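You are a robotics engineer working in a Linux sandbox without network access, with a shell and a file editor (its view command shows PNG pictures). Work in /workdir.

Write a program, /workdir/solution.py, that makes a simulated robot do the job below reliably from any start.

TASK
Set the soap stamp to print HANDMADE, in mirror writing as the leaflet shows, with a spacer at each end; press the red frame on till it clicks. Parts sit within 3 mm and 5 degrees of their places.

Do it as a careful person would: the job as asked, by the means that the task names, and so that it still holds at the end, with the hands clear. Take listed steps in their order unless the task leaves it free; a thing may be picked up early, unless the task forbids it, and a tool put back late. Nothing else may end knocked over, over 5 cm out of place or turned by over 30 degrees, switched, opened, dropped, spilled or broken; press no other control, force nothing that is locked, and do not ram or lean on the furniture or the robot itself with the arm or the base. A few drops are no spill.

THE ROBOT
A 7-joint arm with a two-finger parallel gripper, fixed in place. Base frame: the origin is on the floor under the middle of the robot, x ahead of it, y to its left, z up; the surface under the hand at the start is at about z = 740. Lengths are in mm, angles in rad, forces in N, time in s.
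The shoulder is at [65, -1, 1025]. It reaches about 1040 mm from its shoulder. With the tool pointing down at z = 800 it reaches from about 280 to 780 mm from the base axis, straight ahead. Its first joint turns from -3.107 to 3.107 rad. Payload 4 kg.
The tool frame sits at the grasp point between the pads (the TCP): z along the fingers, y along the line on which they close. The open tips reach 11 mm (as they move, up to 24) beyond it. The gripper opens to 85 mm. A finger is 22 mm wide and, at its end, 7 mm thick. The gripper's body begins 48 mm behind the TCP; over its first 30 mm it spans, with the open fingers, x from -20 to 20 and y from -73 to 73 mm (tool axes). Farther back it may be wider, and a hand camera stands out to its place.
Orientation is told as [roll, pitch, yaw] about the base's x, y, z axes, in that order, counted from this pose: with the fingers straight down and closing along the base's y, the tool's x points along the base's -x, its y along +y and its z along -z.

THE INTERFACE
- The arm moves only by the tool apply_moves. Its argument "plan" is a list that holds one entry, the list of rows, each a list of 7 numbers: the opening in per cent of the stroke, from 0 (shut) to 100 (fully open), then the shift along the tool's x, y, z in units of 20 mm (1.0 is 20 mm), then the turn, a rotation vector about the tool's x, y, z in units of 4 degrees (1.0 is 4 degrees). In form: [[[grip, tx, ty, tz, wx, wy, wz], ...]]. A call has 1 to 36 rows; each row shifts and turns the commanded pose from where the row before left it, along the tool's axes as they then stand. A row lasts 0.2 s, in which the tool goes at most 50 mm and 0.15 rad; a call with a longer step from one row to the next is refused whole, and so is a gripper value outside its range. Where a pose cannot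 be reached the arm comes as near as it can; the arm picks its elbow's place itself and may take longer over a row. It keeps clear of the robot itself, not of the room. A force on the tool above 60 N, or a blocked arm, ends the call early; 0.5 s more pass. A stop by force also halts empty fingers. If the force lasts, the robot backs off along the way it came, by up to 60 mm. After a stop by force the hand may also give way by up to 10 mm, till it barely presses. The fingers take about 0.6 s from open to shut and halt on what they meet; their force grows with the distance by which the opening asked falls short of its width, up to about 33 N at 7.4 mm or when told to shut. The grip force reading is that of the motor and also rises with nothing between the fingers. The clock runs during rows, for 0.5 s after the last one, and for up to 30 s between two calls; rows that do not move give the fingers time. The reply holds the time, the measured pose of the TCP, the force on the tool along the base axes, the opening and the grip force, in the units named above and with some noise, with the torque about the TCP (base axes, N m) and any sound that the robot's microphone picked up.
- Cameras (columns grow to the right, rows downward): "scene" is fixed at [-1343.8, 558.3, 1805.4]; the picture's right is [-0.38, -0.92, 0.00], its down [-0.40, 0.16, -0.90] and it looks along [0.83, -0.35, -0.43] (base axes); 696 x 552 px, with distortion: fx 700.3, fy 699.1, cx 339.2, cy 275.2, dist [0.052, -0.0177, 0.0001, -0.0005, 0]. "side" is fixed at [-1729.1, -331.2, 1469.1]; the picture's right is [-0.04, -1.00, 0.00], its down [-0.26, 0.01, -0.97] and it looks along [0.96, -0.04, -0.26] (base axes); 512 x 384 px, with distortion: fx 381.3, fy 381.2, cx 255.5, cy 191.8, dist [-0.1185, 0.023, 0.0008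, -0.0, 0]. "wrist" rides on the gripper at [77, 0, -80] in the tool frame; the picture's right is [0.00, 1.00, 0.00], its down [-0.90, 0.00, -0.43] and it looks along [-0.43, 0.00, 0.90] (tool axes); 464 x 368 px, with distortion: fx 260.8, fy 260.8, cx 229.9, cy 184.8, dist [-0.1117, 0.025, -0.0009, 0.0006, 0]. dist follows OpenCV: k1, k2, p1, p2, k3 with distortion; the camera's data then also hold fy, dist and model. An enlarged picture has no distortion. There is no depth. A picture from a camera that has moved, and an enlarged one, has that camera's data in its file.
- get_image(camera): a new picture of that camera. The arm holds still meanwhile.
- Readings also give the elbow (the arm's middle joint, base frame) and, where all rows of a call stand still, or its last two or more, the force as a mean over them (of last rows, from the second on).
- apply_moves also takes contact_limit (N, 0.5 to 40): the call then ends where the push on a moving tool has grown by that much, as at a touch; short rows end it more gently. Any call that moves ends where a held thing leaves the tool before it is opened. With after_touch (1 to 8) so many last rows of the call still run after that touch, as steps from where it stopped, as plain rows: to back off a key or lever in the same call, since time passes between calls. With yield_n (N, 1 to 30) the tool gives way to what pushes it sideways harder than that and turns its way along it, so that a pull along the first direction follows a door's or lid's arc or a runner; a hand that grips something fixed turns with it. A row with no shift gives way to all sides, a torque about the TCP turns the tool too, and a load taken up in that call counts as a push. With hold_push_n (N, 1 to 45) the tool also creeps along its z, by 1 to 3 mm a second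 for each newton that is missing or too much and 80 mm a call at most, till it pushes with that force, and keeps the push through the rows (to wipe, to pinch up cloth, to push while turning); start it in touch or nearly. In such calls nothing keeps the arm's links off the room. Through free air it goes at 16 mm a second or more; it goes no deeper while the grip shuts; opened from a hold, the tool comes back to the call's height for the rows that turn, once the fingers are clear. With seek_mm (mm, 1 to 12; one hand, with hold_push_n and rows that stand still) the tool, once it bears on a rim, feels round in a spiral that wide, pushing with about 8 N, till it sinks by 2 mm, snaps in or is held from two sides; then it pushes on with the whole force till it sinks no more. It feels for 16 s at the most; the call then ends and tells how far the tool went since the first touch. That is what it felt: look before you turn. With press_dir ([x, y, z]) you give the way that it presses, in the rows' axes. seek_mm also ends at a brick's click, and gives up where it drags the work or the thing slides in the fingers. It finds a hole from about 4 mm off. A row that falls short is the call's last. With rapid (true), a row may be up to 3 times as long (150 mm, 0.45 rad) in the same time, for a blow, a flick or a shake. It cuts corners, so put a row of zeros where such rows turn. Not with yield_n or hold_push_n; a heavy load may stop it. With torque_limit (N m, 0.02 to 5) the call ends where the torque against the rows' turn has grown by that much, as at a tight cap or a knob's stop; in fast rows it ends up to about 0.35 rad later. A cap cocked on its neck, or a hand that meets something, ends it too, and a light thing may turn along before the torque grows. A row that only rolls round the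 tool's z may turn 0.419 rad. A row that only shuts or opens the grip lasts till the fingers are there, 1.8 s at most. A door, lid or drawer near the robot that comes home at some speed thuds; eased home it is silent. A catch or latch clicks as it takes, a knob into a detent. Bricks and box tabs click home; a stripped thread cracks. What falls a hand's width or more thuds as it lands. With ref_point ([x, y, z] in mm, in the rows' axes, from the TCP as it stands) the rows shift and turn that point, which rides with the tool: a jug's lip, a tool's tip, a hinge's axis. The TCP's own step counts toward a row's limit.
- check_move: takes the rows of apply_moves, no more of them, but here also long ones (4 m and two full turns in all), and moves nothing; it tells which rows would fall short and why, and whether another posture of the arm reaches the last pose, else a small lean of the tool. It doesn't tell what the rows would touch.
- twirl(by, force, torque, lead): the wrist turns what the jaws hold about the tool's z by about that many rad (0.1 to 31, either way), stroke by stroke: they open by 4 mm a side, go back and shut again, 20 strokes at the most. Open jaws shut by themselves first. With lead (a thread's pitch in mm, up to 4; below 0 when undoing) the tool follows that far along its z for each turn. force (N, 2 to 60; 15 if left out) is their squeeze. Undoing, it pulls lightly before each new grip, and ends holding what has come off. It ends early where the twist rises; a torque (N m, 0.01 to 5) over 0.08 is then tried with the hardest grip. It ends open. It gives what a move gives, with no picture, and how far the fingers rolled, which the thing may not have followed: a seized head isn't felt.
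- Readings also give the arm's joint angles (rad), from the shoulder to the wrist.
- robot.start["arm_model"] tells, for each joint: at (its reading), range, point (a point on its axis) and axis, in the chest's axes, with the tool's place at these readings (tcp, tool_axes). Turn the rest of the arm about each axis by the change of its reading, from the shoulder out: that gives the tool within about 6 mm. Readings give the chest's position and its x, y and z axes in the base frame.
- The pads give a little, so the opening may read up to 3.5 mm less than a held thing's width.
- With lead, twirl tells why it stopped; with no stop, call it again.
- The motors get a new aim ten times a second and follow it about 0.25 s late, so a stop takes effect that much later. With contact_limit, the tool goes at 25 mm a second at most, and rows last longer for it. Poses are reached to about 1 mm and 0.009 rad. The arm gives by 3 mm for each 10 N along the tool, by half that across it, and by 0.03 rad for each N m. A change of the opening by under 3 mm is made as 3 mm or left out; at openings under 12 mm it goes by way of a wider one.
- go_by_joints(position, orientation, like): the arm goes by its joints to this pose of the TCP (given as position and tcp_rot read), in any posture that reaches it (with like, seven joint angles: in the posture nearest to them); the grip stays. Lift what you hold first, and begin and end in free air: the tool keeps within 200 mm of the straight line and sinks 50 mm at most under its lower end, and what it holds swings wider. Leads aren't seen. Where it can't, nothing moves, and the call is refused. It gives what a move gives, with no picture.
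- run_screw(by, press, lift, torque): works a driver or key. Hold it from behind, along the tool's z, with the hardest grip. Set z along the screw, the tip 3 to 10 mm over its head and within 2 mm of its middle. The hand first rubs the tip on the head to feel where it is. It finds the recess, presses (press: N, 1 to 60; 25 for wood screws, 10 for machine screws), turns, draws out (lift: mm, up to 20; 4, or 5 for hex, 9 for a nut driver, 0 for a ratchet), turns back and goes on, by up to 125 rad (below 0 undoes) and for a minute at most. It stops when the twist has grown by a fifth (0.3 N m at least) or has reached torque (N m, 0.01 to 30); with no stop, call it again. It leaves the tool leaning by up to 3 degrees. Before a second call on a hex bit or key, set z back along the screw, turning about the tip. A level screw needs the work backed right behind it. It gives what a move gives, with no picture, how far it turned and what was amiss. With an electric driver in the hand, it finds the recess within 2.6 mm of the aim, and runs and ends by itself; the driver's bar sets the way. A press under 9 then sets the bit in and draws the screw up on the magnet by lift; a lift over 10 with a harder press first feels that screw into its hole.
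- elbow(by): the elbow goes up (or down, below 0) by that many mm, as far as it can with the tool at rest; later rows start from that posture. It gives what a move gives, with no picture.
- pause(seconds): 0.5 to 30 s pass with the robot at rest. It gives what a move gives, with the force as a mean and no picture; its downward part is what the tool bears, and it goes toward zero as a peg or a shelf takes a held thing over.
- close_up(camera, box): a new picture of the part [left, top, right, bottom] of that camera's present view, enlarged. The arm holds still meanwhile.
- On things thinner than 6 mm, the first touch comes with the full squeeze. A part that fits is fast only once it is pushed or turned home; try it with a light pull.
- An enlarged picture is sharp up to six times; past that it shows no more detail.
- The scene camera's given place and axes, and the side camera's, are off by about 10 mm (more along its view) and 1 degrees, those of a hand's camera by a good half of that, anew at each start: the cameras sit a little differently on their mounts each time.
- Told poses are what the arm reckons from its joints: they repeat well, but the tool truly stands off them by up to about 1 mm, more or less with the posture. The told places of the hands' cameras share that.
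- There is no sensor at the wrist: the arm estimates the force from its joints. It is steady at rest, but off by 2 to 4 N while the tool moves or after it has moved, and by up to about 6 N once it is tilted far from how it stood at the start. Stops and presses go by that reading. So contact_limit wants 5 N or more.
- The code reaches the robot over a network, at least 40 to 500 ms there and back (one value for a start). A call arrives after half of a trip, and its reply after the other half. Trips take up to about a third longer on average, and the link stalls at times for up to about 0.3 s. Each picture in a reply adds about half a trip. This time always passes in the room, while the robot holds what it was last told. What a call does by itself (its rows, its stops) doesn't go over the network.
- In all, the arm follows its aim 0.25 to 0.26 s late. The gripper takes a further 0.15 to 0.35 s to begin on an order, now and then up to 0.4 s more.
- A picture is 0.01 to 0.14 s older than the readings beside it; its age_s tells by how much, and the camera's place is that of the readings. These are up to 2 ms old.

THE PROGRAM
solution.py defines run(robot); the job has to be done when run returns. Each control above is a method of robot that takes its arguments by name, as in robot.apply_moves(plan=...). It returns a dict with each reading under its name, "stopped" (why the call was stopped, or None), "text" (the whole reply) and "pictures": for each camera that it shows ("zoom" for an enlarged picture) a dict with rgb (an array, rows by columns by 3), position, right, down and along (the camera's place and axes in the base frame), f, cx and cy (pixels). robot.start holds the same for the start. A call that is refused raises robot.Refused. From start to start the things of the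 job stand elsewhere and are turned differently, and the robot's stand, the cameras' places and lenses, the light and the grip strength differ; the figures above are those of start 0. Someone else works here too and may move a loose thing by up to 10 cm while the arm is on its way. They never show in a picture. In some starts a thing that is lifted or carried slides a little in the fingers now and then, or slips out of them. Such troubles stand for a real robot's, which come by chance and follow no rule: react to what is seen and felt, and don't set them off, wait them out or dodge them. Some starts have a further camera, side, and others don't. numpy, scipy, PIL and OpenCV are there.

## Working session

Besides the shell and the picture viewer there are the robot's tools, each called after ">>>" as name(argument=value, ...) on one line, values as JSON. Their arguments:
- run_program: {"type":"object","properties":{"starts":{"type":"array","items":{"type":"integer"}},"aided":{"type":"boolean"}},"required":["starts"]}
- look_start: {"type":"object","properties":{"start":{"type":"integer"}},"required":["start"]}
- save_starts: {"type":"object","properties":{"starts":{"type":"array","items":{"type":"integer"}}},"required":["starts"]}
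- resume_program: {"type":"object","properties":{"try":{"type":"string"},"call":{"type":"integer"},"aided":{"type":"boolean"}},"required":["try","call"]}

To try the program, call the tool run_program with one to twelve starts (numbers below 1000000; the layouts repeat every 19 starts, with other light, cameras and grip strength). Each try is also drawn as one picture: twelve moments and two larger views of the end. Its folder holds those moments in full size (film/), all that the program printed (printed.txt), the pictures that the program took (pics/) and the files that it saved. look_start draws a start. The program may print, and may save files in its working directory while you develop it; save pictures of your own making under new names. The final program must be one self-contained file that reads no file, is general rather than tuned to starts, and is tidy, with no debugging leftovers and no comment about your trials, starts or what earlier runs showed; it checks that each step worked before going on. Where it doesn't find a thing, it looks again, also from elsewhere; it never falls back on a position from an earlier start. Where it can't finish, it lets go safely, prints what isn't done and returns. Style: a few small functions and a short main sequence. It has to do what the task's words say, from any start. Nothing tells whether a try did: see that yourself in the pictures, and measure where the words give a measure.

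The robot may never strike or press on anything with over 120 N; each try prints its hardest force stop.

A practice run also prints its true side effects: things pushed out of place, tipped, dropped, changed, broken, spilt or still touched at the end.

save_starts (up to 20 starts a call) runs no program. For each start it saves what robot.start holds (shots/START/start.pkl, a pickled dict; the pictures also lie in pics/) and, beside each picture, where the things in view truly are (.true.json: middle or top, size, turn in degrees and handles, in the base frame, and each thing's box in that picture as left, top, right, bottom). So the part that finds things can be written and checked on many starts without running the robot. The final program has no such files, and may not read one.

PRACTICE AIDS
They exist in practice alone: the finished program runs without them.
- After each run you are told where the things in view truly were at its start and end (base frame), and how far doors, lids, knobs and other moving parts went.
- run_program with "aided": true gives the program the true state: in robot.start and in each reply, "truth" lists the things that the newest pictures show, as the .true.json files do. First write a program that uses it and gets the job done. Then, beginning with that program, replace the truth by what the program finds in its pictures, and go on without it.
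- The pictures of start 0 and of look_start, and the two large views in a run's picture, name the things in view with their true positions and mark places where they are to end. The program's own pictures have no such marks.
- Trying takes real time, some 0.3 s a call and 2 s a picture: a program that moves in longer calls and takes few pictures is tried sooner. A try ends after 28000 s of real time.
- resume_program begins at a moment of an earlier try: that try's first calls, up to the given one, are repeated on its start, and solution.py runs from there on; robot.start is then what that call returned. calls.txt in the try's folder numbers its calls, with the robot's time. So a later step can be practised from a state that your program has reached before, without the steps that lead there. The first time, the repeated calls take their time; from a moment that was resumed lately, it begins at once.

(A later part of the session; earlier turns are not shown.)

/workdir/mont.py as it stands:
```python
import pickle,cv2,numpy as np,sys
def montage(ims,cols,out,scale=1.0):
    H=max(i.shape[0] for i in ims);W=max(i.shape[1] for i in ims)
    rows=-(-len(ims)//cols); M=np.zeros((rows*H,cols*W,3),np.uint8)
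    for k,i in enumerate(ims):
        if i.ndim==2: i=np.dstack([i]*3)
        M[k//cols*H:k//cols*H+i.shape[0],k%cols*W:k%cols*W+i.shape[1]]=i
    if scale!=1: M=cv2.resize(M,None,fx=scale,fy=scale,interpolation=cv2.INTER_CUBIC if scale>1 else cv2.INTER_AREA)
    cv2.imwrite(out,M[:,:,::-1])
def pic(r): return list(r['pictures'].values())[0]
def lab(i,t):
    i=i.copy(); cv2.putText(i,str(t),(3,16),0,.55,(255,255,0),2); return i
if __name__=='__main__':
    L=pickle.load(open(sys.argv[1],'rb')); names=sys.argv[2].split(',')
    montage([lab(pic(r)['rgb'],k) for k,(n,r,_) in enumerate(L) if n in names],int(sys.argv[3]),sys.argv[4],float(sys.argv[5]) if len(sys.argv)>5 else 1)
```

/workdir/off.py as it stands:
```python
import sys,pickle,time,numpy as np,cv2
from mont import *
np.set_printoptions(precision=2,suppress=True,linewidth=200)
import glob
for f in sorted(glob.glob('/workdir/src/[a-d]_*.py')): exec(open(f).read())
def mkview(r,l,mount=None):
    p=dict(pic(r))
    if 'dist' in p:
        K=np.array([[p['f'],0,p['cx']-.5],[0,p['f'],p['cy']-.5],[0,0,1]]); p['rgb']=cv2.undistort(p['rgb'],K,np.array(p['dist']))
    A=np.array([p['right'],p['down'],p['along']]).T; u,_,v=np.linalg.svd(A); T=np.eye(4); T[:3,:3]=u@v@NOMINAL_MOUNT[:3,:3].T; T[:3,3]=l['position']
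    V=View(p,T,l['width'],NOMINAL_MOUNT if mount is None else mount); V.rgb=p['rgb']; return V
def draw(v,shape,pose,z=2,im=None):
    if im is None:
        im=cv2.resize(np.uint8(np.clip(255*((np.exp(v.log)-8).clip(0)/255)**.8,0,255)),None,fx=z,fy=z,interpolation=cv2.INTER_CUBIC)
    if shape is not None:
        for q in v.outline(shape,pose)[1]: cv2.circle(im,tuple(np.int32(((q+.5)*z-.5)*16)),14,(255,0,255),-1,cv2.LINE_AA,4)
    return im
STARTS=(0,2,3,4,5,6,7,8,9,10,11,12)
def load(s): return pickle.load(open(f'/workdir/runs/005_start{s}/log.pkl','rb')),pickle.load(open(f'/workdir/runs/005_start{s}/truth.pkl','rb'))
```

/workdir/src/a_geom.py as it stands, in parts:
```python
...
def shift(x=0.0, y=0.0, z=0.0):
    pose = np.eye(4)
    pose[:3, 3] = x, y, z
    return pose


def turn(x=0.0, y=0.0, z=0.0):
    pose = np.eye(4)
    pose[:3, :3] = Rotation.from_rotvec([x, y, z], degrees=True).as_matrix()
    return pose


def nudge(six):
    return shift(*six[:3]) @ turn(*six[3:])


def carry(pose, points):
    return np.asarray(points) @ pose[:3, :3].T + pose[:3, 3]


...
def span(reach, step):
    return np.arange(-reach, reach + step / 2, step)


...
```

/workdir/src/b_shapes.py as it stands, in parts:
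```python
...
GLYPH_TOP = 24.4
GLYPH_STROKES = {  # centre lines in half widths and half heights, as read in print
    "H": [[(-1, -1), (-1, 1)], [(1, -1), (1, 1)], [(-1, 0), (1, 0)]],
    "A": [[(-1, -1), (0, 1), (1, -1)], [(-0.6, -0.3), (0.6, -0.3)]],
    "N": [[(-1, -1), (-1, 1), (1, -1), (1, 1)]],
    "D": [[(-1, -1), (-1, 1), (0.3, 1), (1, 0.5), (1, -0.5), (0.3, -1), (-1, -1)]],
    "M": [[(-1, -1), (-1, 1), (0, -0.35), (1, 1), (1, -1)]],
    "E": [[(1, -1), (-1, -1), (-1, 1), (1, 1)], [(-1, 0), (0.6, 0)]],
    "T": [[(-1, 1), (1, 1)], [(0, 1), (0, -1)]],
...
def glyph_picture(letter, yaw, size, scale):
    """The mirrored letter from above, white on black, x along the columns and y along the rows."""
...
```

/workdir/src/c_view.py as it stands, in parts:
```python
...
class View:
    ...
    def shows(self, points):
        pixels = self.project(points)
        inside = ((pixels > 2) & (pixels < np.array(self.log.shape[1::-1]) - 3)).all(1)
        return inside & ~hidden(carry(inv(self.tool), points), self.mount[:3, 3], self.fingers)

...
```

View /workdir/v/a.png

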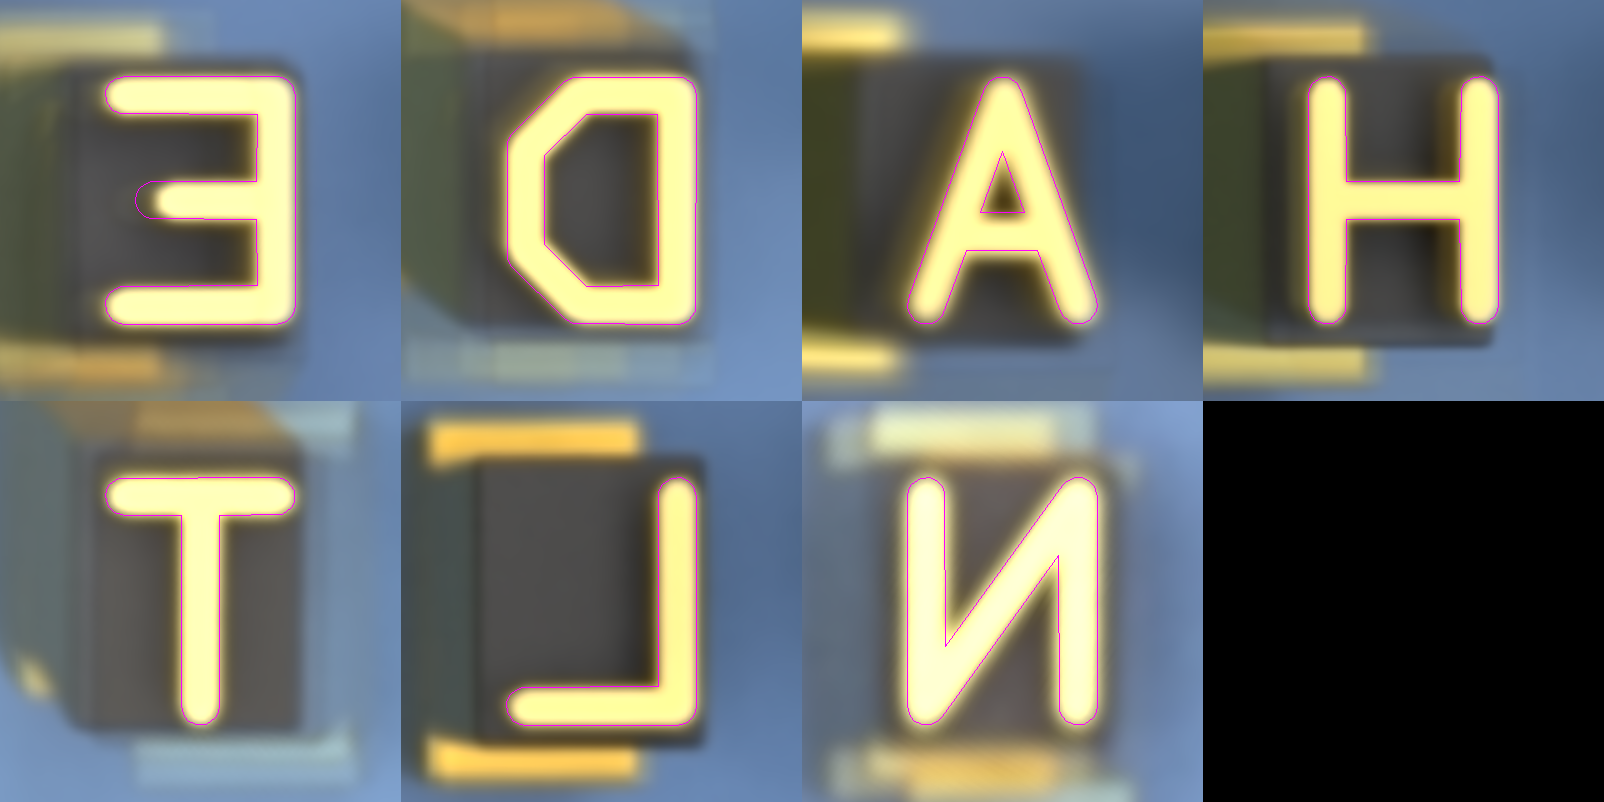

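```bash
cd /workdir/src && sed -i 's/\[(-1, 0), (0.6, 0)\]/[(-1, 0), (0.33, 0)]/; s/(0, -0.35)/(0, -0.38)/' b_shapes.py && cat > d_find.py <<'E'
# ---------------------------------------------------------------- finding parts in a picture

MAT_TINT = np.array([-0.37, -0.14])  # log of red and of blue over green


def grid(reach, step):
    return [(x, y, 0) for x in span(reach, step) for y in span(reach, step)]


def spots(view, level, size, gap, red=False):
    """Poses on this level where something of this size stands out from mat and trays, best first."""
    scale, reach = 0.5, 320
    ahead = (view.tool @ view.mount)[:3, 2]
    centre = view.eye + ahead * (level - view.eye[2]) / ahead[2]
    plan, valid = view.plan(centre, reach, scale)
    tint = plan[..., ::2] - plan[..., 1:2]
    mat = valid & (tint[..., 0] < -0.25) & (tint[..., 1] < tint[..., 0] + 0.35)
    warmth = tint[..., 0] + (MAT_TINT[0] - np.median(tint[mat, 0]) if mat.mean() > 0.03 else 0)
    thing = np.where(valid, np.clip((warmth + 0.2) / 0.14, 0, 1), 0.4)
    wanted = np.where(valid, np.clip((warmth - 0.3) / 0.2, 0, 1), 0.4) if red else thing
    x, y = np.meshgrid(*[span(2 * round(max(size) / 4 + gap / 2 + 8), 1 / scale)] * 2)
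    yaws, scores = np.arange(0, 180, 4 if size[0] != size[1] else 180), []
    for cos, sin in zip(np.cos(np.radians(yaws)), np.sin(np.radians(yaws))):
        beyond = np.maximum(abs(x * cos + y * sin) - size[0] / 2, abs(y * cos - x * sin) - size[1] / 2)
        inside, around = beyond < 0, (beyond > gap) & (beyond < gap + 8)
        scores.append(cv2.filter2D(wanted, -1, inside / inside.sum()) - cv2.filter2D(thing, -1, around / around.sum()))
    best, found = np.max(scores, axis=0), []
    while best.max() > 0.4 and len(found) < 20:
        row, column = np.unravel_index(best.argmax(), best.shape)
        place = centre + (column / scale - reach, row / scale - reach, 0)
        found.append((shift(*place) @ turn(z=yaws[np.argmax([s[row, column] for s in scores])]), best.max()))
        cv2.circle(best, (int(column), int(row)), int((size[0] / 2 + 12) * scale), 0, -1)
    return found


def read_glyph(view, place, reach):
    """The letter that stands within reach of place, its pose, and how well its glyph matches."""
    scale, size, best = 4, 57, (None, place, 0.0)
    plan, _ = view.plan(place[:3, 3] + (0, 0, GLYPH_TOP), reach + 7, scale)
    brightness = np.exp(plan[..., 0])
    for letter, yaw in itertools.product(GLYPH_STROKES, range(0, 360, 8)):
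        glyph = cv2.GaussianBlur(np.float32(glyph_picture(letter, yaw, size, scale)), (0, 0), 1.2)
        _, score, _, (column, row) = cv2.minMaxLoc(cv2.matchTemplate(brightness, glyph, cv2.TM_CCOEFF_NORMED))
        if score > best[2]:
            best = letter, shift(*place[:3, 3] + (column / scale - reach, row / scale - reach, 0)) @ turn(z=yaw), score
    return best


E
cd /workdir && cat > o3.py <<'E'
from off import *
M=pickle.load(open('mounts.pkl','rb'))
for s in STARTS:
    L,T=load(s); out={'stamp':[],'frame':[],'block':[]}; hits={}
    t0=time.time()
    for k,(n,r,l) in enumerate([x for x in L if x[0]=='survey']):
        for kind,key,args,mount in (('stamp','steel',(764,(160,52),4),None),('frame','keeper',(752,(156,40),3,True),M[s][0]),('block','',(762,(13,13),10),M[s][0])):
            v=mkview(r,l,mount)
            for P,sc in spots(v,*args):
                C=[t for t in T if (key in t['name'] if key else ('letter' in t['name'] or 'spacer' in t['name']))]
                d=[np.hypot(*(P[:2,3]-t['centre'][:2])) for t in C]; i=int(np.argmin(d))
                if kind=='block':
                    dd=v.eye-P[:3,3]; ang=np.degrees(np.arctan2(np.hypot(*dd[:2]),dd[2]))
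                    if ang>38: continue
                    if d[i]<12: hits.setdefault(i,[]).append((round(sc,2),round(d[i])))
                    else: out[kind].append(f'{k}:{sc:.2f}@{P[0,3]:.0f},{P[1,3]:.0f}')
                else: out[kind].append(f'{k}:{sc:.2f}/{d[i]:.0f}')
    print(s,round(time.time()-t0,1),'S',*out['stamp'],'| F',*out['frame'])
    print('    blocks',len(hits),'minbest',min(max(h)[0] for h in hits.values()),'maxd',max(x[1] for h in hits.values() for x in h),'false',*out['block'])
E
python3 o3.py
```

```text
0 14.3 S 0:0.59/553 0:0.45/383 1:0.58/470 1:0.52/678 1:0.47/345 1:0.46/544 2:0.57/505 2:0.48/349 2:0.45/601 2:0.43/355 2:0.43/491 2:0.41/272 3:1.00/6 3:0.61/451 3:0.48/299 3:0.47/175 3:0.46/346 3:0.41/225 4:0.99/3 4:0.61/284 4:0.52/204 4:0.51/225 4:0.47/181 4:0.46/264 4:0.44/176 4:0.44/324 4:0.43/356 5:0.97/1 5:0.77/191 5:0.65/275 5:0.62/269 5:0.54/287 5:0.50/179 5:0.47/169 5:0.45/327 6:0.88/194 6:0.74/3 6:0.56/282 6:0.53/198 6:0.52/422 6:0.46/411 | F 6:0.41/2
    blocks 12 minbest 0.81 maxd 10 false 0:0.70@635,111 0:0.69@603,79 0:0.65@581,59 0:0.65@567,43 0:0.65@553,29 0:0.65@539,15 0:0.64@523,-1 0:0.62@623,97 0:0.61@511,-15 0:0.58@723,115 0:0.53@373,79 0:0.41@735,101 1:0.72@778,272 1:0.70@598,88 1:0.68@644,134 1:0.64@656,148 1:0.64@700,190 1:0.64@764,258 1:0.64@712,204 1:0.64@740,230 1:0.64@726,216 1:0.64@752,244 1:0.63@582,70 3:0.60@444,459 4:0.62@132,330 4:0.60@416,480 5:0.77@131,686 5:0.61@127,704 5:0.59@331,640 6:0.65@136,687 6:0.63@-24,631 6:0.58@-54,497 6:0.57@162,551 6:0.56@184,571 6:0.51@-22,649 6:0.48@20,627 6:0.46@120,677 6:0.45@-56,715
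2 13.5 S 1:0.67/491 1:0.52/682 1:0.42/257 2:0.51/504 2:0.51/7 2:0.47/333 2:0.45/313 2:0.45/227 2:0.41/391 3:0.97/5 3:0.64/199 3:0.48/211 3:0.46/235 3:0.44/319 3:0.43/395 3:0.42/229 4:0.96/4 4:0.76/212 4:0.53/235 4:0.47/283 5:0.96/2 5:0.85/223 5:0.56/327 5:0.54/435 5:0.52/218 5:0.47/375 6:0.93/227 6:0.51/449 6:0.48/314 6:0.47/537 6:0.46/631 6:0.46/539 | F 4:0.44/2
    blocks 12 minbest 0.84 maxd 7 false 0:0.66@624,33 0:0.66@648,57 0:0.66@682,91 0:0.66@662,71 0:0.65@716,125 0:0.65@696,105 0:0.64@610,19 0:0.40@598,5 1:0.64@792,214 1:0.64@778,200 1:0.63@760,182 1:0.63@680,100 1:0.63@616,36 1:0.63@642,62 1:0.63@732,154 1:0.63@718,140 1:0.63@656,76 1:0.62@694,116 3:0.76@366,488 3:0.59@426,360 4:0.61@407,661 4:0.59@351,483 4:0.59@429,359 5:0.64@243,723 5:0.58@255,591 5:0.57@279,609 5:0.56@347,483 5:0.55@69,517 5:0.54@115,661 6:0.65@83,665 6:0.59@-69,705 6:0.58@-69,645 6:0.53@31,755 6:0.48@125,663 6:0.47@85,683 6:0.47@-57,631
3 13.5 S 1:0.60/486 1:0.51/690 1:0.42/290 1:0.40/651 2:0.55/208 2:0.49/519 2:0.48/12 2:0.46/343 2:0.46/265 2:0.45/466 2:0.43/364 3:0.97/10 3:0.48/166 3:0.46/272 3:0.45/354 3:0.42/183 3:0.42/415 3:0.42/267 4:0.98/7 4:0.62/255 4:0.58/210 4:0.47/315 4:0.41/234 4:0.41/372 5:0.98/6 5:0.83/271 5:0.55/436 5:0.47/404 5:0.41/184 6:0.93/276 6:0.51/451 6:0.46/557 6:0.46/635 6:0.44/538 | F
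    blocks 12 minbest 0.85 maxd 9 false 0:0.67@719,128 0:0.66@683,96 0:0.65@705,114 0:0.64@639,50 0:0.64@617,26 0:0.64@655,66 0:0.64@835,134 0:0.63@669,80 0:0.52@603,14 1:0.68@736,157 1:0.67@774,201 1:0.66@684,111 1:0.64@702,121 1:0.63@786,215 1:0.62@800,227 1:0.62@724,143 1:0.62@672,97 1:0.62@632,55 1:0.61@658,79 2:0.61@533,352 2:0.61@565,372 2:0.59@665,496 3:0.62@462,478 3:0.61@534,354 3:0.61@494,496 3:0.60@566,372 3:0.58@532,636 4:0.61@464,481 4:0.60@494,497 5:0.63@242,721 5:0.57@348,539 5:0.56@64,521 5:0.54@244,637 5:0.53@98,659 5:0.52@222,615 5:0.50@328,517 6:0.63@82,663 6:0.59@-76,697 6:0.58@-74,649 6:0.58@216,617 6:0.52@30,753 6:0.49@80,681 6:0.47@120,661 6:0.47@-64,711 6:0.47@-62,635 6:0.42@100,659 6:0.42@50,745
4 13.3 S 0:0.60/553 0:0.47/358 1:0.52/621 1:0.50/502 1:0.46/321 1:0.43/421 1:0.42/497 1:0.41/379 2:0.62/540 2:0.52/225 2:0.50/6 2:0.48/416 2:0.48/323 2:0.42/407 2:0.41/313 2:0.40/484 3:1.00/4 3:0.51/417 3:0.49/282 3:0.46/179 3:0.42/188 3:0.40/407 4:1.00/7 4:0.62/276 4:0.61/203 4:0.56/207 4:0.50/235 4:0.47/278 4:0.46/185 4:0.43/281 5:0.92/12 5:0.77/213 5:0.63/283 5:0.56/378 5:0.51/171 5:0.51/319 5:0.46/206 5:0.43/372 6:0.86/215 6:0.55/376 6:0.55/305 6:0.51/568 6:0.47/466 6:0.45/267 6:0.44/485 | F
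    blocks 12 minbest 0.8 maxd 9 false 0:0.67@723,67 0:0.65@783,123 0:0.63@753,97 0:0.63@737,79 0:0.63@595,-59 0:0.63@621,-37 0:0.63@581,-73 0:0.63@635,-23 0:0.63@767,109 0:0.62@651,-7 0:0.62@711,51 0:0.62@669,11 0:0.61@683,25 0:0.58@697,37 1:0.67@718,73 1:0.63@664,23 1:0.62@772,127 1:0.62@744,101 1:0.62@796,151 1:0.62@732,87 1:0.62@758,113 2:0.60@414,305 3:0.60@384,326 3:0.60@496,424 3:0.59@466,442 3:0.59@414,304 4:0.61@122,335 4:0.60@384,325 4:0.60@466,443 4:0.59@400,613 4:0.57@332,475 5:0.64@209,615 5:0.63@187,707 5:0.58@87,557 5:0.56@329,475 5:0.56@125,723 5:0.55@41,411 5:0.55@213,557 5:0.54@197,535 5:0.52@315,455 6:0.64@210,617 6:0.64@48,559 6:0.59@-66,643 6:0.59@-66,509 6:0.57@190,533 6:0.56@204,557 6:0.54@-2,655 6:0.54@118,723
5 12.7 S 0:0.44/305 1:0.53/592 1:0.47/475 1:0.46/274 1:0.44/364 2:0.89/0 2:0.60/177 2:0.51/225 2:0.49/427 2:0.47/270 2:0.44/275 2:0.43/356 3:0.97/3 3:0.52/198 3:0.52/301 3:0.44/340 3:0.43/266 3:0.42/167 4:0.95/6 4:0.76/243 4:0.55/169 4:0.53/279 4:0.45/356 4:0.40/301 5:0.80/7 5:0.80/250 5:0.60/209 5:0.59/425 5:0.49/443 5:0.45/497 5:0.41/359 6:0.85/257 6:0.58/426 6:0.54/613 6:0.47/530 6:0.45/564 6:0.44/322 6:0.40/631 | F
    blocks 12 minbest 0.77 maxd 6 false 0:0.71@828,101 0:0.65@808,81 0:0.65@670,-53 0:0.65@648,-77 0:0.64@684,-41 0:0.64@698,-27 0:0.64@712,-15 0:0.63@796,67 0:0.61@724,-1 0:0.60@768,39 0:0.59@754,25 0:0.56@740,11 0:0.55@782,51 0:0.50@634,-89 2:0.59@612,322 2:0.59@592,292 3:0.60@492,403 3:0.60@472,373 3:0.59@590,291 3:0.58@520,581 4:0.81@279,618 4:0.60@287,520 4:0.60@491,402 4:0.60@471,372 5:0.71@146,777 5:0.64@120,563 5:0.63@282,615 5:0.63@258,709 5:0.60@290,545 5:0.59@280,519 5:0.55@54,467 5:0.54@192,725 5:0.51@122,581 5:0.48@160,559 6:0.63@118,561 6:0.54@68,655 6:0.47@120,579 6:0.45@168,561
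6 12.6 S 0:0.43/338 1:0.52/688 1:0.50/470 1:0.46/277 2:0.53/508 2:0.51/237 2:0.47/239 2:0.45/437 2:0.43/293 2:0.43/311 3:0.99/8 3:0.52/234 3:0.50/422 3:0.48/298 3:0.47/171 3:0.44/188 3:0.43/257 3:0.42/301 3:0.40/319 4:0.98/10 4:0.63/227 4:0.50/295 4:0.47/261 4:0.47/264 4:0.46/232 4:0.40/197 5:0.98/12 5:0.79/244 5:0.54/158 5:0.47/339 5:0.42/370 5:0.42/243 5:0.40/154 6:0.91/250 6:0.73/16 6:0.57/274 6:0.53/464 6:0.49/256 6:0.47/465 6:0.44/561 | F
    blocks 12 minbest 0.83 maxd 9 false 0:0.66@638,114 0:0.65@570,46 0:0.65@606,82 0:0.65@586,62 0:0.65@554,30 0:0.65@618,96 0:0.61@540,18 0:0.58@790,114 0:0.51@834,70 0:0.45@804,102 0:0.40@822,84 1:0.71@784,275 1:0.63@566,51 1:0.63@590,77 1:0.62@772,259 1:0.62@548,37 1:0.62@748,237 1:0.62@736,223 1:0.62@616,105 1:0.62@722,209 1:0.62@604,89 1:0.62@708,195 1:0.61@696,181 1:0.61@680,165 2:0.74@424,334 3:0.63@391,348 3:0.63@485,462 3:0.62@453,478 3:0.62@423,332 4:0.65@303,494 4:0.63@279,482 4:0.63@391,348 4:0.62@485,462 4:0.62@453,478 4:0.62@425,334 4:0.61@261,574 5:0.64@173,722 5:0.58@301,496 6:0.64@13,663 6:0.59@201,605 6:0.58@-57,567 6:0.55@-37,755 6:0.51@11,681 6:0.48@55,661 6:0.46@-45,553 6:0.44@155,711
7 14.3 S 0:0.44/262 1:0.52/588 1:0.49/494 1:0.46/218 2:0.99/2 2:0.61/310 2:0.60/250 2:0.54/412 2:0.47/201 2:0.46/331 2:0.44/225 2:0.43/459 3:0.99/2 3:0.53/217 3:0.51/229 3:0.45/330 3:0.45/345 3:0.43/204 3:0.41/232 4:0.96/1 4:0.79/216 4:0.55/242 4:0.53/283 4:0.47/286 4:0.45/351 4:0.43/210 5:0.86/221 5:0.78/2 5:0.56/217 5:0.54/434 5:0.47/376 5:0.47/219 6:0.93/226 6:0.56/434 6:0.50/628 6:0.48/251 6:0.47/523 6:0.45/540 6:0.41/644 | F 5:0.45/1
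    blocks 12 minbest 0.85 maxd 9 false 0:0.65@780,123 0:0.63@662,9 0:0.63@648,-5 0:0.63@628,-25 0:0.63@764,107 0:0.63@616,-41 0:0.63@676,21 0:0.63@690,33 0:0.63@750,95 0:0.62@712,55 0:0.62@726,69 0:0.61@830,89 0:0.52@832,71 0:0.48@602,-53 1:0.64@759,119 1:0.62@777,135 1:0.62@793,153 1:0.62@747,105 1:0.61@627,-13 1:0.61@651,9 2:0.60@535,352 2:0.59@401,290 3:0.61@479,544 3:0.59@511,380 3:0.59@533,352 3:0.59@421,264 3:0.59@401,290 3:0.58@409,458 4:0.60@472,548 4:0.56@420,482 4:0.56@290,540 4:0.55@306,564 5:0.64@243,652 5:0.64@221,742 5:0.59@301,566 5:0.59@285,542 5:0.55@57,462 5:0.54@157,760 5:0.53@99,592 6:0.64@82,594 6:0.59@-66,644 6:0.58@-66,574 6:0.54@30,688 6:0.48@82,614
8 10.9 S 0:0.43/683 1:0.51/848 1:0.50/519 1:0.40/375 2:0.52/667 2:0.51/468 2:0.46/374 2:0.43/300 2:0.41/372 3:0.80/7 3:0.50/511 3:0.50/370 3:0.46/260 3:0.45/354 3:0.43/431 4:0.96/7 4:0.48/180 4:0.47/263 4:0.44/367 4:0.43/208 4:0.42/267 4:0.41/417 5:0.99/10 5:0.92/210 5:0.47/330 5:0.44/283 5:0.42/262 6:0.78/13 6:0.57/214 6:0.52/429 6:0.46/485 6:0.43/296 | F 5:0.41/5
    blocks 12 minbest 0.88 maxd 9 false 0:0.66@581,125 0:0.49@567,113 1:0.66@726,284 1:0.64@714,270 1:0.64@686,242 1:0.64@760,318 1:0.63@598,152 1:0.63@618,172 1:0.63@740,298 1:0.63@580,134 1:0.62@630,188 1:0.62@672,230 1:0.62@644,200 1:0.61@700,256 1:0.61@658,214 1:0.58@788,262 2:0.66@722,294 2:0.65@678,246 2:0.61@712,278 2:0.61@594,164 2:0.60@618,184 3:0.64@527,548 3:0.64@517,582 3:0.63@387,508 4:0.65@350,644 4:0.64@378,546 4:0.64@388,510 4:0.62@364,670 5:0.62@239,740 5:0.61@225,712 6:0.63@44,770 6:0.58@-72,710 6:0.45@-60,696
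9 10.8 S 0:0.43/298 1:0.50/523 1:0.46/241 1:0.45/640 1:0.44/379 2:0.62/8 2:0.55/326 2:0.48/233 2:0.48/213 2:0.45/462 2:0.45/368 2:0.44/253 2:0.42/485 3:0.95/6 3:0.51/222 3:0.47/237 3:0.47/369 3:0.44/263 3:0.44/371 3:0.43/222 3:0.42/220 4:0.95/8 4:0.76/224 4:0.58/232 4:0.48/257 4:0.47/218 4:0.47/268 4:0.40/238 4:0.40/211 5:0.84/235 5:0.80/12 5:0.55/397 5:0.55/237 5:0.47/354 5:0.44/226 6:0.90/243 6:0.57/407 6:0.50/21 6:0.48/586 6:0.47/498 6:0.45/160 6:0.43/500 6:0.41/607 | F 6:0.42/7
    blocks 12 minbest 0.79 maxd 11 false 0:0.62@780,129 0:0.61@636,-15 0:0.61@652,3 0:0.61@612,-39 0:0.60@762,113 0:0.60@666,15 0:0.59@680,29 0:0.57@732,81 0:0.57@692,43 0:0.56@818,85 0:0.56@718,67 0:0.54@750,99 0:0.52@836,105 0:0.50@850,55 1:0.71@722,306 1:0.64@764,320 1:0.63@722,84 1:0.62@768,134 1:0.61@676,40 1:0.61@756,120 1:0.61@796,162 1:0.60@782,148 2:0.64@419,296 2:0.64@455,288 3:0.71@388,506 3:0.64@452,438 3:0.64@488,430 3:0.64@456,290 3:0.64@420,298 3:0.63@398,522 4:0.64@450,439 4:0.63@484,431 5:0.64@240,650 5:0.63@216,738 5:0.57@270,602 5:0.56@256,576 5:0.55@52,462 5:0.55@152,756 5:0.53@94,588 5:0.48@124,590 6:0.64@78,595 6:0.58@-70,637 6:0.58@-70,573 6:0.53@28,685 6:0.47@-58,651 6:0.47@80,613 6:0.47@124,593 6:0.45@-58,559
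10 13.1 S 0:0.41/706 0:0.41/326 1:0.52/674 1:0.46/269 1:0.42/468 2:0.53/230 2:0.51/499 2:0.47/236 2:0.47/353 2:0.44/286 2:0.43/501 3:1.00/14 3:0.52/235 3:0.49/200 3:0.48/344 3:0.43/370 3:0.42/256 3:0.41/226 4:0.99/13 4:0.78/191 4:0.52/248 4:0.50/262 4:0.47/271 4:0.41/334 5:0.98/13 5:0.83/197 5:0.60/337 5:0.58/184 5:0.47/344 5:0.47/432 5:0.46/249 6:0.95/201 6:0.70/16 6:0.55/243 6:0.52/429 6:0.51/263 6:0.47/474 6:0.45/531 | F
    blocks 12 minbest 0.87 maxd 10 false 0:0.65@698,108 0:0.63@624,34 0:0.63@638,48 0:0.63@604,16 0:0.63@590,-0 0:0.62@652,62 0:0.62@576,-12 0:0.62@676,86 0:0.57@790,110 0:0.57@830,70 0:0.49@818,84 0:0.49@808,102 1:0.71@803,230 1:0.62@759,182 1:0.62@785,212 1:0.62@735,162 1:0.62@773,198 1:0.62@603,26 1:0.62@619,42 1:0.62@633,56 1:0.62@645,72 1:0.61@713,136 1:0.61@669,92 2:0.78@419,327 3:0.61@387,344 3:0.60@417,326 3:0.60@463,466 3:0.60@493,448 4:0.61@387,346 4:0.60@463,468 4:0.60@493,448 4:0.60@419,328 5:0.64@206,683 5:0.56@372,489 5:0.56@124,649 6:0.64@47,628 6:0.58@-49,558 6:0.58@-49,722 6:0.52@-1,718 6:0.49@47,648 6:0.47@89,626 6:0.46@-37,544
11 13.3 S 0:0.44/598 1:0.48/713 1:0.41/321 1:0.40/269 2:0.52/533 2:0.46/7 2:0.43/231 3:0.98/5 3:0.52/385 3:0.47/261 3:0.47/311 3:0.46/243 3:0.45/253 4:0.97/7 4:0.70/257 4:0.53/219 4:0.47/302 4:0.42/242 4:0.41/90 4:0.41/187 5:0.84/7 5:0.77/263 5:0.55/456 5:0.47/412 5:0.42/294 6:0.83/265 6:0.51/467 6:0.46/575 6:0.45/656 6:0.43/366 | F 5:0.40/1 6:0.46/5
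    blocks 12 minbest 0.87 maxd 8 false 0:0.65@709,116 0:0.65@687,96 0:0.65@671,80 0:0.65@655,64 0:0.61@643,50 1:0.65@758,178 1:0.65@710,132 1:0.64@726,144 1:0.64@798,220 1:0.63@676,96 1:0.63@690,110 1:0.63@650,70 1:0.63@662,84 1:0.61@772,190 1:0.57@740,156 2:0.60@580,370 3:0.60@463,451 3:0.60@483,481 3:0.60@583,371 4:0.63@413,603 4:0.60@463,453 4:0.59@483,481 5:0.65@264,595 5:0.65@268,625 5:0.55@88,565 5:0.53@334,617 5:0.53@360,613 5:0.53@124,697 5:0.52@306,621 5:0.50@310,587 5:0.50@348,581 5:0.49@328,585 5:0.48@164,697 6:0.64@119,698
12 12.8 S 1:0.48/515 1:0.40/316 2:0.51/483 2:0.43/240 3:0.97/3 3:0.49/345 3:0.48/323 3:0.47/319 3:0.46/213 3:0.44/259 4:0.93/4 4:0.53/187 4:0.51/231 4:0.47/241 4:0.43/336 4:0.43/217 5:0.99/5 5:0.83/239 5:0.47/333 5:0.44/170 5:0.42/236 6:0.97/7 6:0.70/240 6:0.49/426 6:0.47/504 6:0.43/294 | F
    blocks 12 minbest 0.88 maxd 9 false 0:0.64@645,119 0:0.61@631,107 0:0.59@617,95 0:0.45@605,81 1:0.71@792,283 1:0.62@774,261 1:0.62@658,145 1:0.61@670,159 1:0.61@758,249 1:0.61@684,171 1:0.61@644,133 1:0.61@706,193 1:0.61@720,207 1:0.61@630,121 1:0.60@746,235 1:0.59@734,221 1:0.59@618,107 2:0.61@704,209 2:0.59@652,155 2:0.59@676,179 2:0.58@636,143 3:0.65@530,511 3:0.64@390,455 3:0.64@534,473 4:0.66@383,636 4:0.65@383,494 4:0.65@393,666 4:0.65@389,456 5:0.64@252,708 5:0.63@244,676 5:0.61@130,734 6:0.64@82,735 6:0.58@-64,709 6:0.57@-64,779 6:0.50@80,753 6:0.48@122,733 6:0.47@-52,695
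```

```bash
cd /workdir/src && python3 - <<'E'
s=open('d_find.py').read()
s=s.replace('''    wanted = np.where(valid, np.clip((warmth - 0.3) / 0.2, 0, 1), 0.4) if red else thing
''','''    redness = np.clip((warmth - 0.35) / 0.2, 0, 1)
    wanted = np.where(valid, redness if red else thing - redness, 0.4)
''')
s=s.replace("inside, around = beyond < 0, (beyond > gap)","inside, around = (beyond < 0) & (beyond > (-10 if red else -30)), (beyond > gap)")
open('d_find.py','w').write(s)
E
cd /workdir && cat > o3.py <<'E'
from off import *
M=pickle.load(open('mounts.pkl','rb'))
for s in STARTS:
    L,T=load(s); out={'stamp':[],'frame':[]}; false={'stamp':[0],'frame':[0]}
    for k,(n,r,l) in enumerate([x for x in L if x[0]=='survey']):
        for kind,key,args,mount in (('stamp','steel',(764,(160,52),4),None),('frame','keeper',(752,(156,40),3,True),M[s][0])):
            v=mkview(r,l,mount)
            for P,sc in spots(v,*args):
                d=[np.hypot(*(P[:2,3]-t['centre'][:2])) for t in T if key in t['name']][0]
                if d<25: out[kind].append(f'{k}:{sc:.2f}/{d:.0f}')
                else: false[kind].append(sc)
    print(s,'S',*out['stamp'],'false %.2f'%max(false['stamp']),'| F',*out['frame'],'false %.2f'%max(false['frame']))
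ims=[]
L,T=load(0); L4=pickle.load(open('runs/004_start1/log.pkl','rb'))
m1=NOMINAL_MOUNT@nudge(np.load('x1.npy')[:6])
for (n,r,l),m in [(L[5],M[0][0]),(L[19],M[0][0])]+[(L4[k],m1) for k in (0,5,7,3)]:
    v=mkview(r,l,m); H,W=v.log.shape[:2]; x,y=np.meshgrid(np.arange(W),np.arange(H))
    P=carry(v.tool@v.mount,np.dstack([(x-v.centre[0])/v.f,(y-v.centre[1])/v.f,0*x+1]).reshape(-1,3)*300)
    ok=v.shows(P).reshape(H,W); im=draw(v,None,None,1); im[~ok,0]=im[~ok,0]//2+100; ims.append(im)
montage(ims,3,'v/a.png')
E
python3 o3.py
```

```text
0 S 3:1.00/6 4:0.99/3 5:0.97/1 6:0.74/3 false 0.62 | F 5:0.54/2 6:0.64/4 false 0.00
2 S 2:0.51/7 3:0.97/5 4:0.96/4 5:0.96/2 false 0.67 | F 4:0.70/2 5:0.64/1 6:0.50/1 false 0.00
3 S 2:0.48/12 3:0.97/10 4:0.98/7 5:0.98/6 false 0.60 | F 4:0.46/2 5:0.51/1 6:0.47/4 false 0.00
4 S 2:0.50/6 3:1.00/4 4:1.00/7 5:0.92/12 false 0.63 | F 4:0.57/1 5:0.49/2 6:0.47/3 false 0.00
5 S 2:0.89/0 3:0.97/3 4:0.95/6 5:0.80/7 false 0.64 | F 5:0.47/2 false 0.00
6 S 3:0.99/8 4:0.98/10 5:0.98/12 6:0.73/16 false 0.57 | F 4:0.47/2 5:0.50/1 6:0.53/2 false 0.00
7 S 2:0.99/2 3:0.99/2 4:0.96/1 5:0.78/2 false 0.54 | F 4:0.59/1 5:0.70/1 6:0.60/6 false 0.00
8 S 3:0.80/7 4:0.96/7 5:0.99/10 6:0.78/13 false 0.52 | F 5:0.63/5 6:0.42/8 false 0.00
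9 S 2:0.62/8 3:0.95/6 4:0.95/8 5:0.80/12 6:0.50/21 false 0.55 | F 4:0.46/4 5:0.58/5 6:0.63/7 false 0.00
10 S 3:1.00/14 4:0.99/13 5:0.98/13 6:0.70/16 false 0.60 | F 4:0.54/2 5:0.53/3 6:0.51/5 false 0.00
11 S 2:0.46/7 3:0.98/5 4:0.97/7 5:0.84/7 false 0.55 | F 4:0.49/2 5:0.68/2 6:0.71/4 false 0.00
12 S 3:0.97/3 4:0.93/4 5:0.99/5 6:0.97/7 false 0.51 | F 4:0.43/1 5:0.55/5 false 0.00
```

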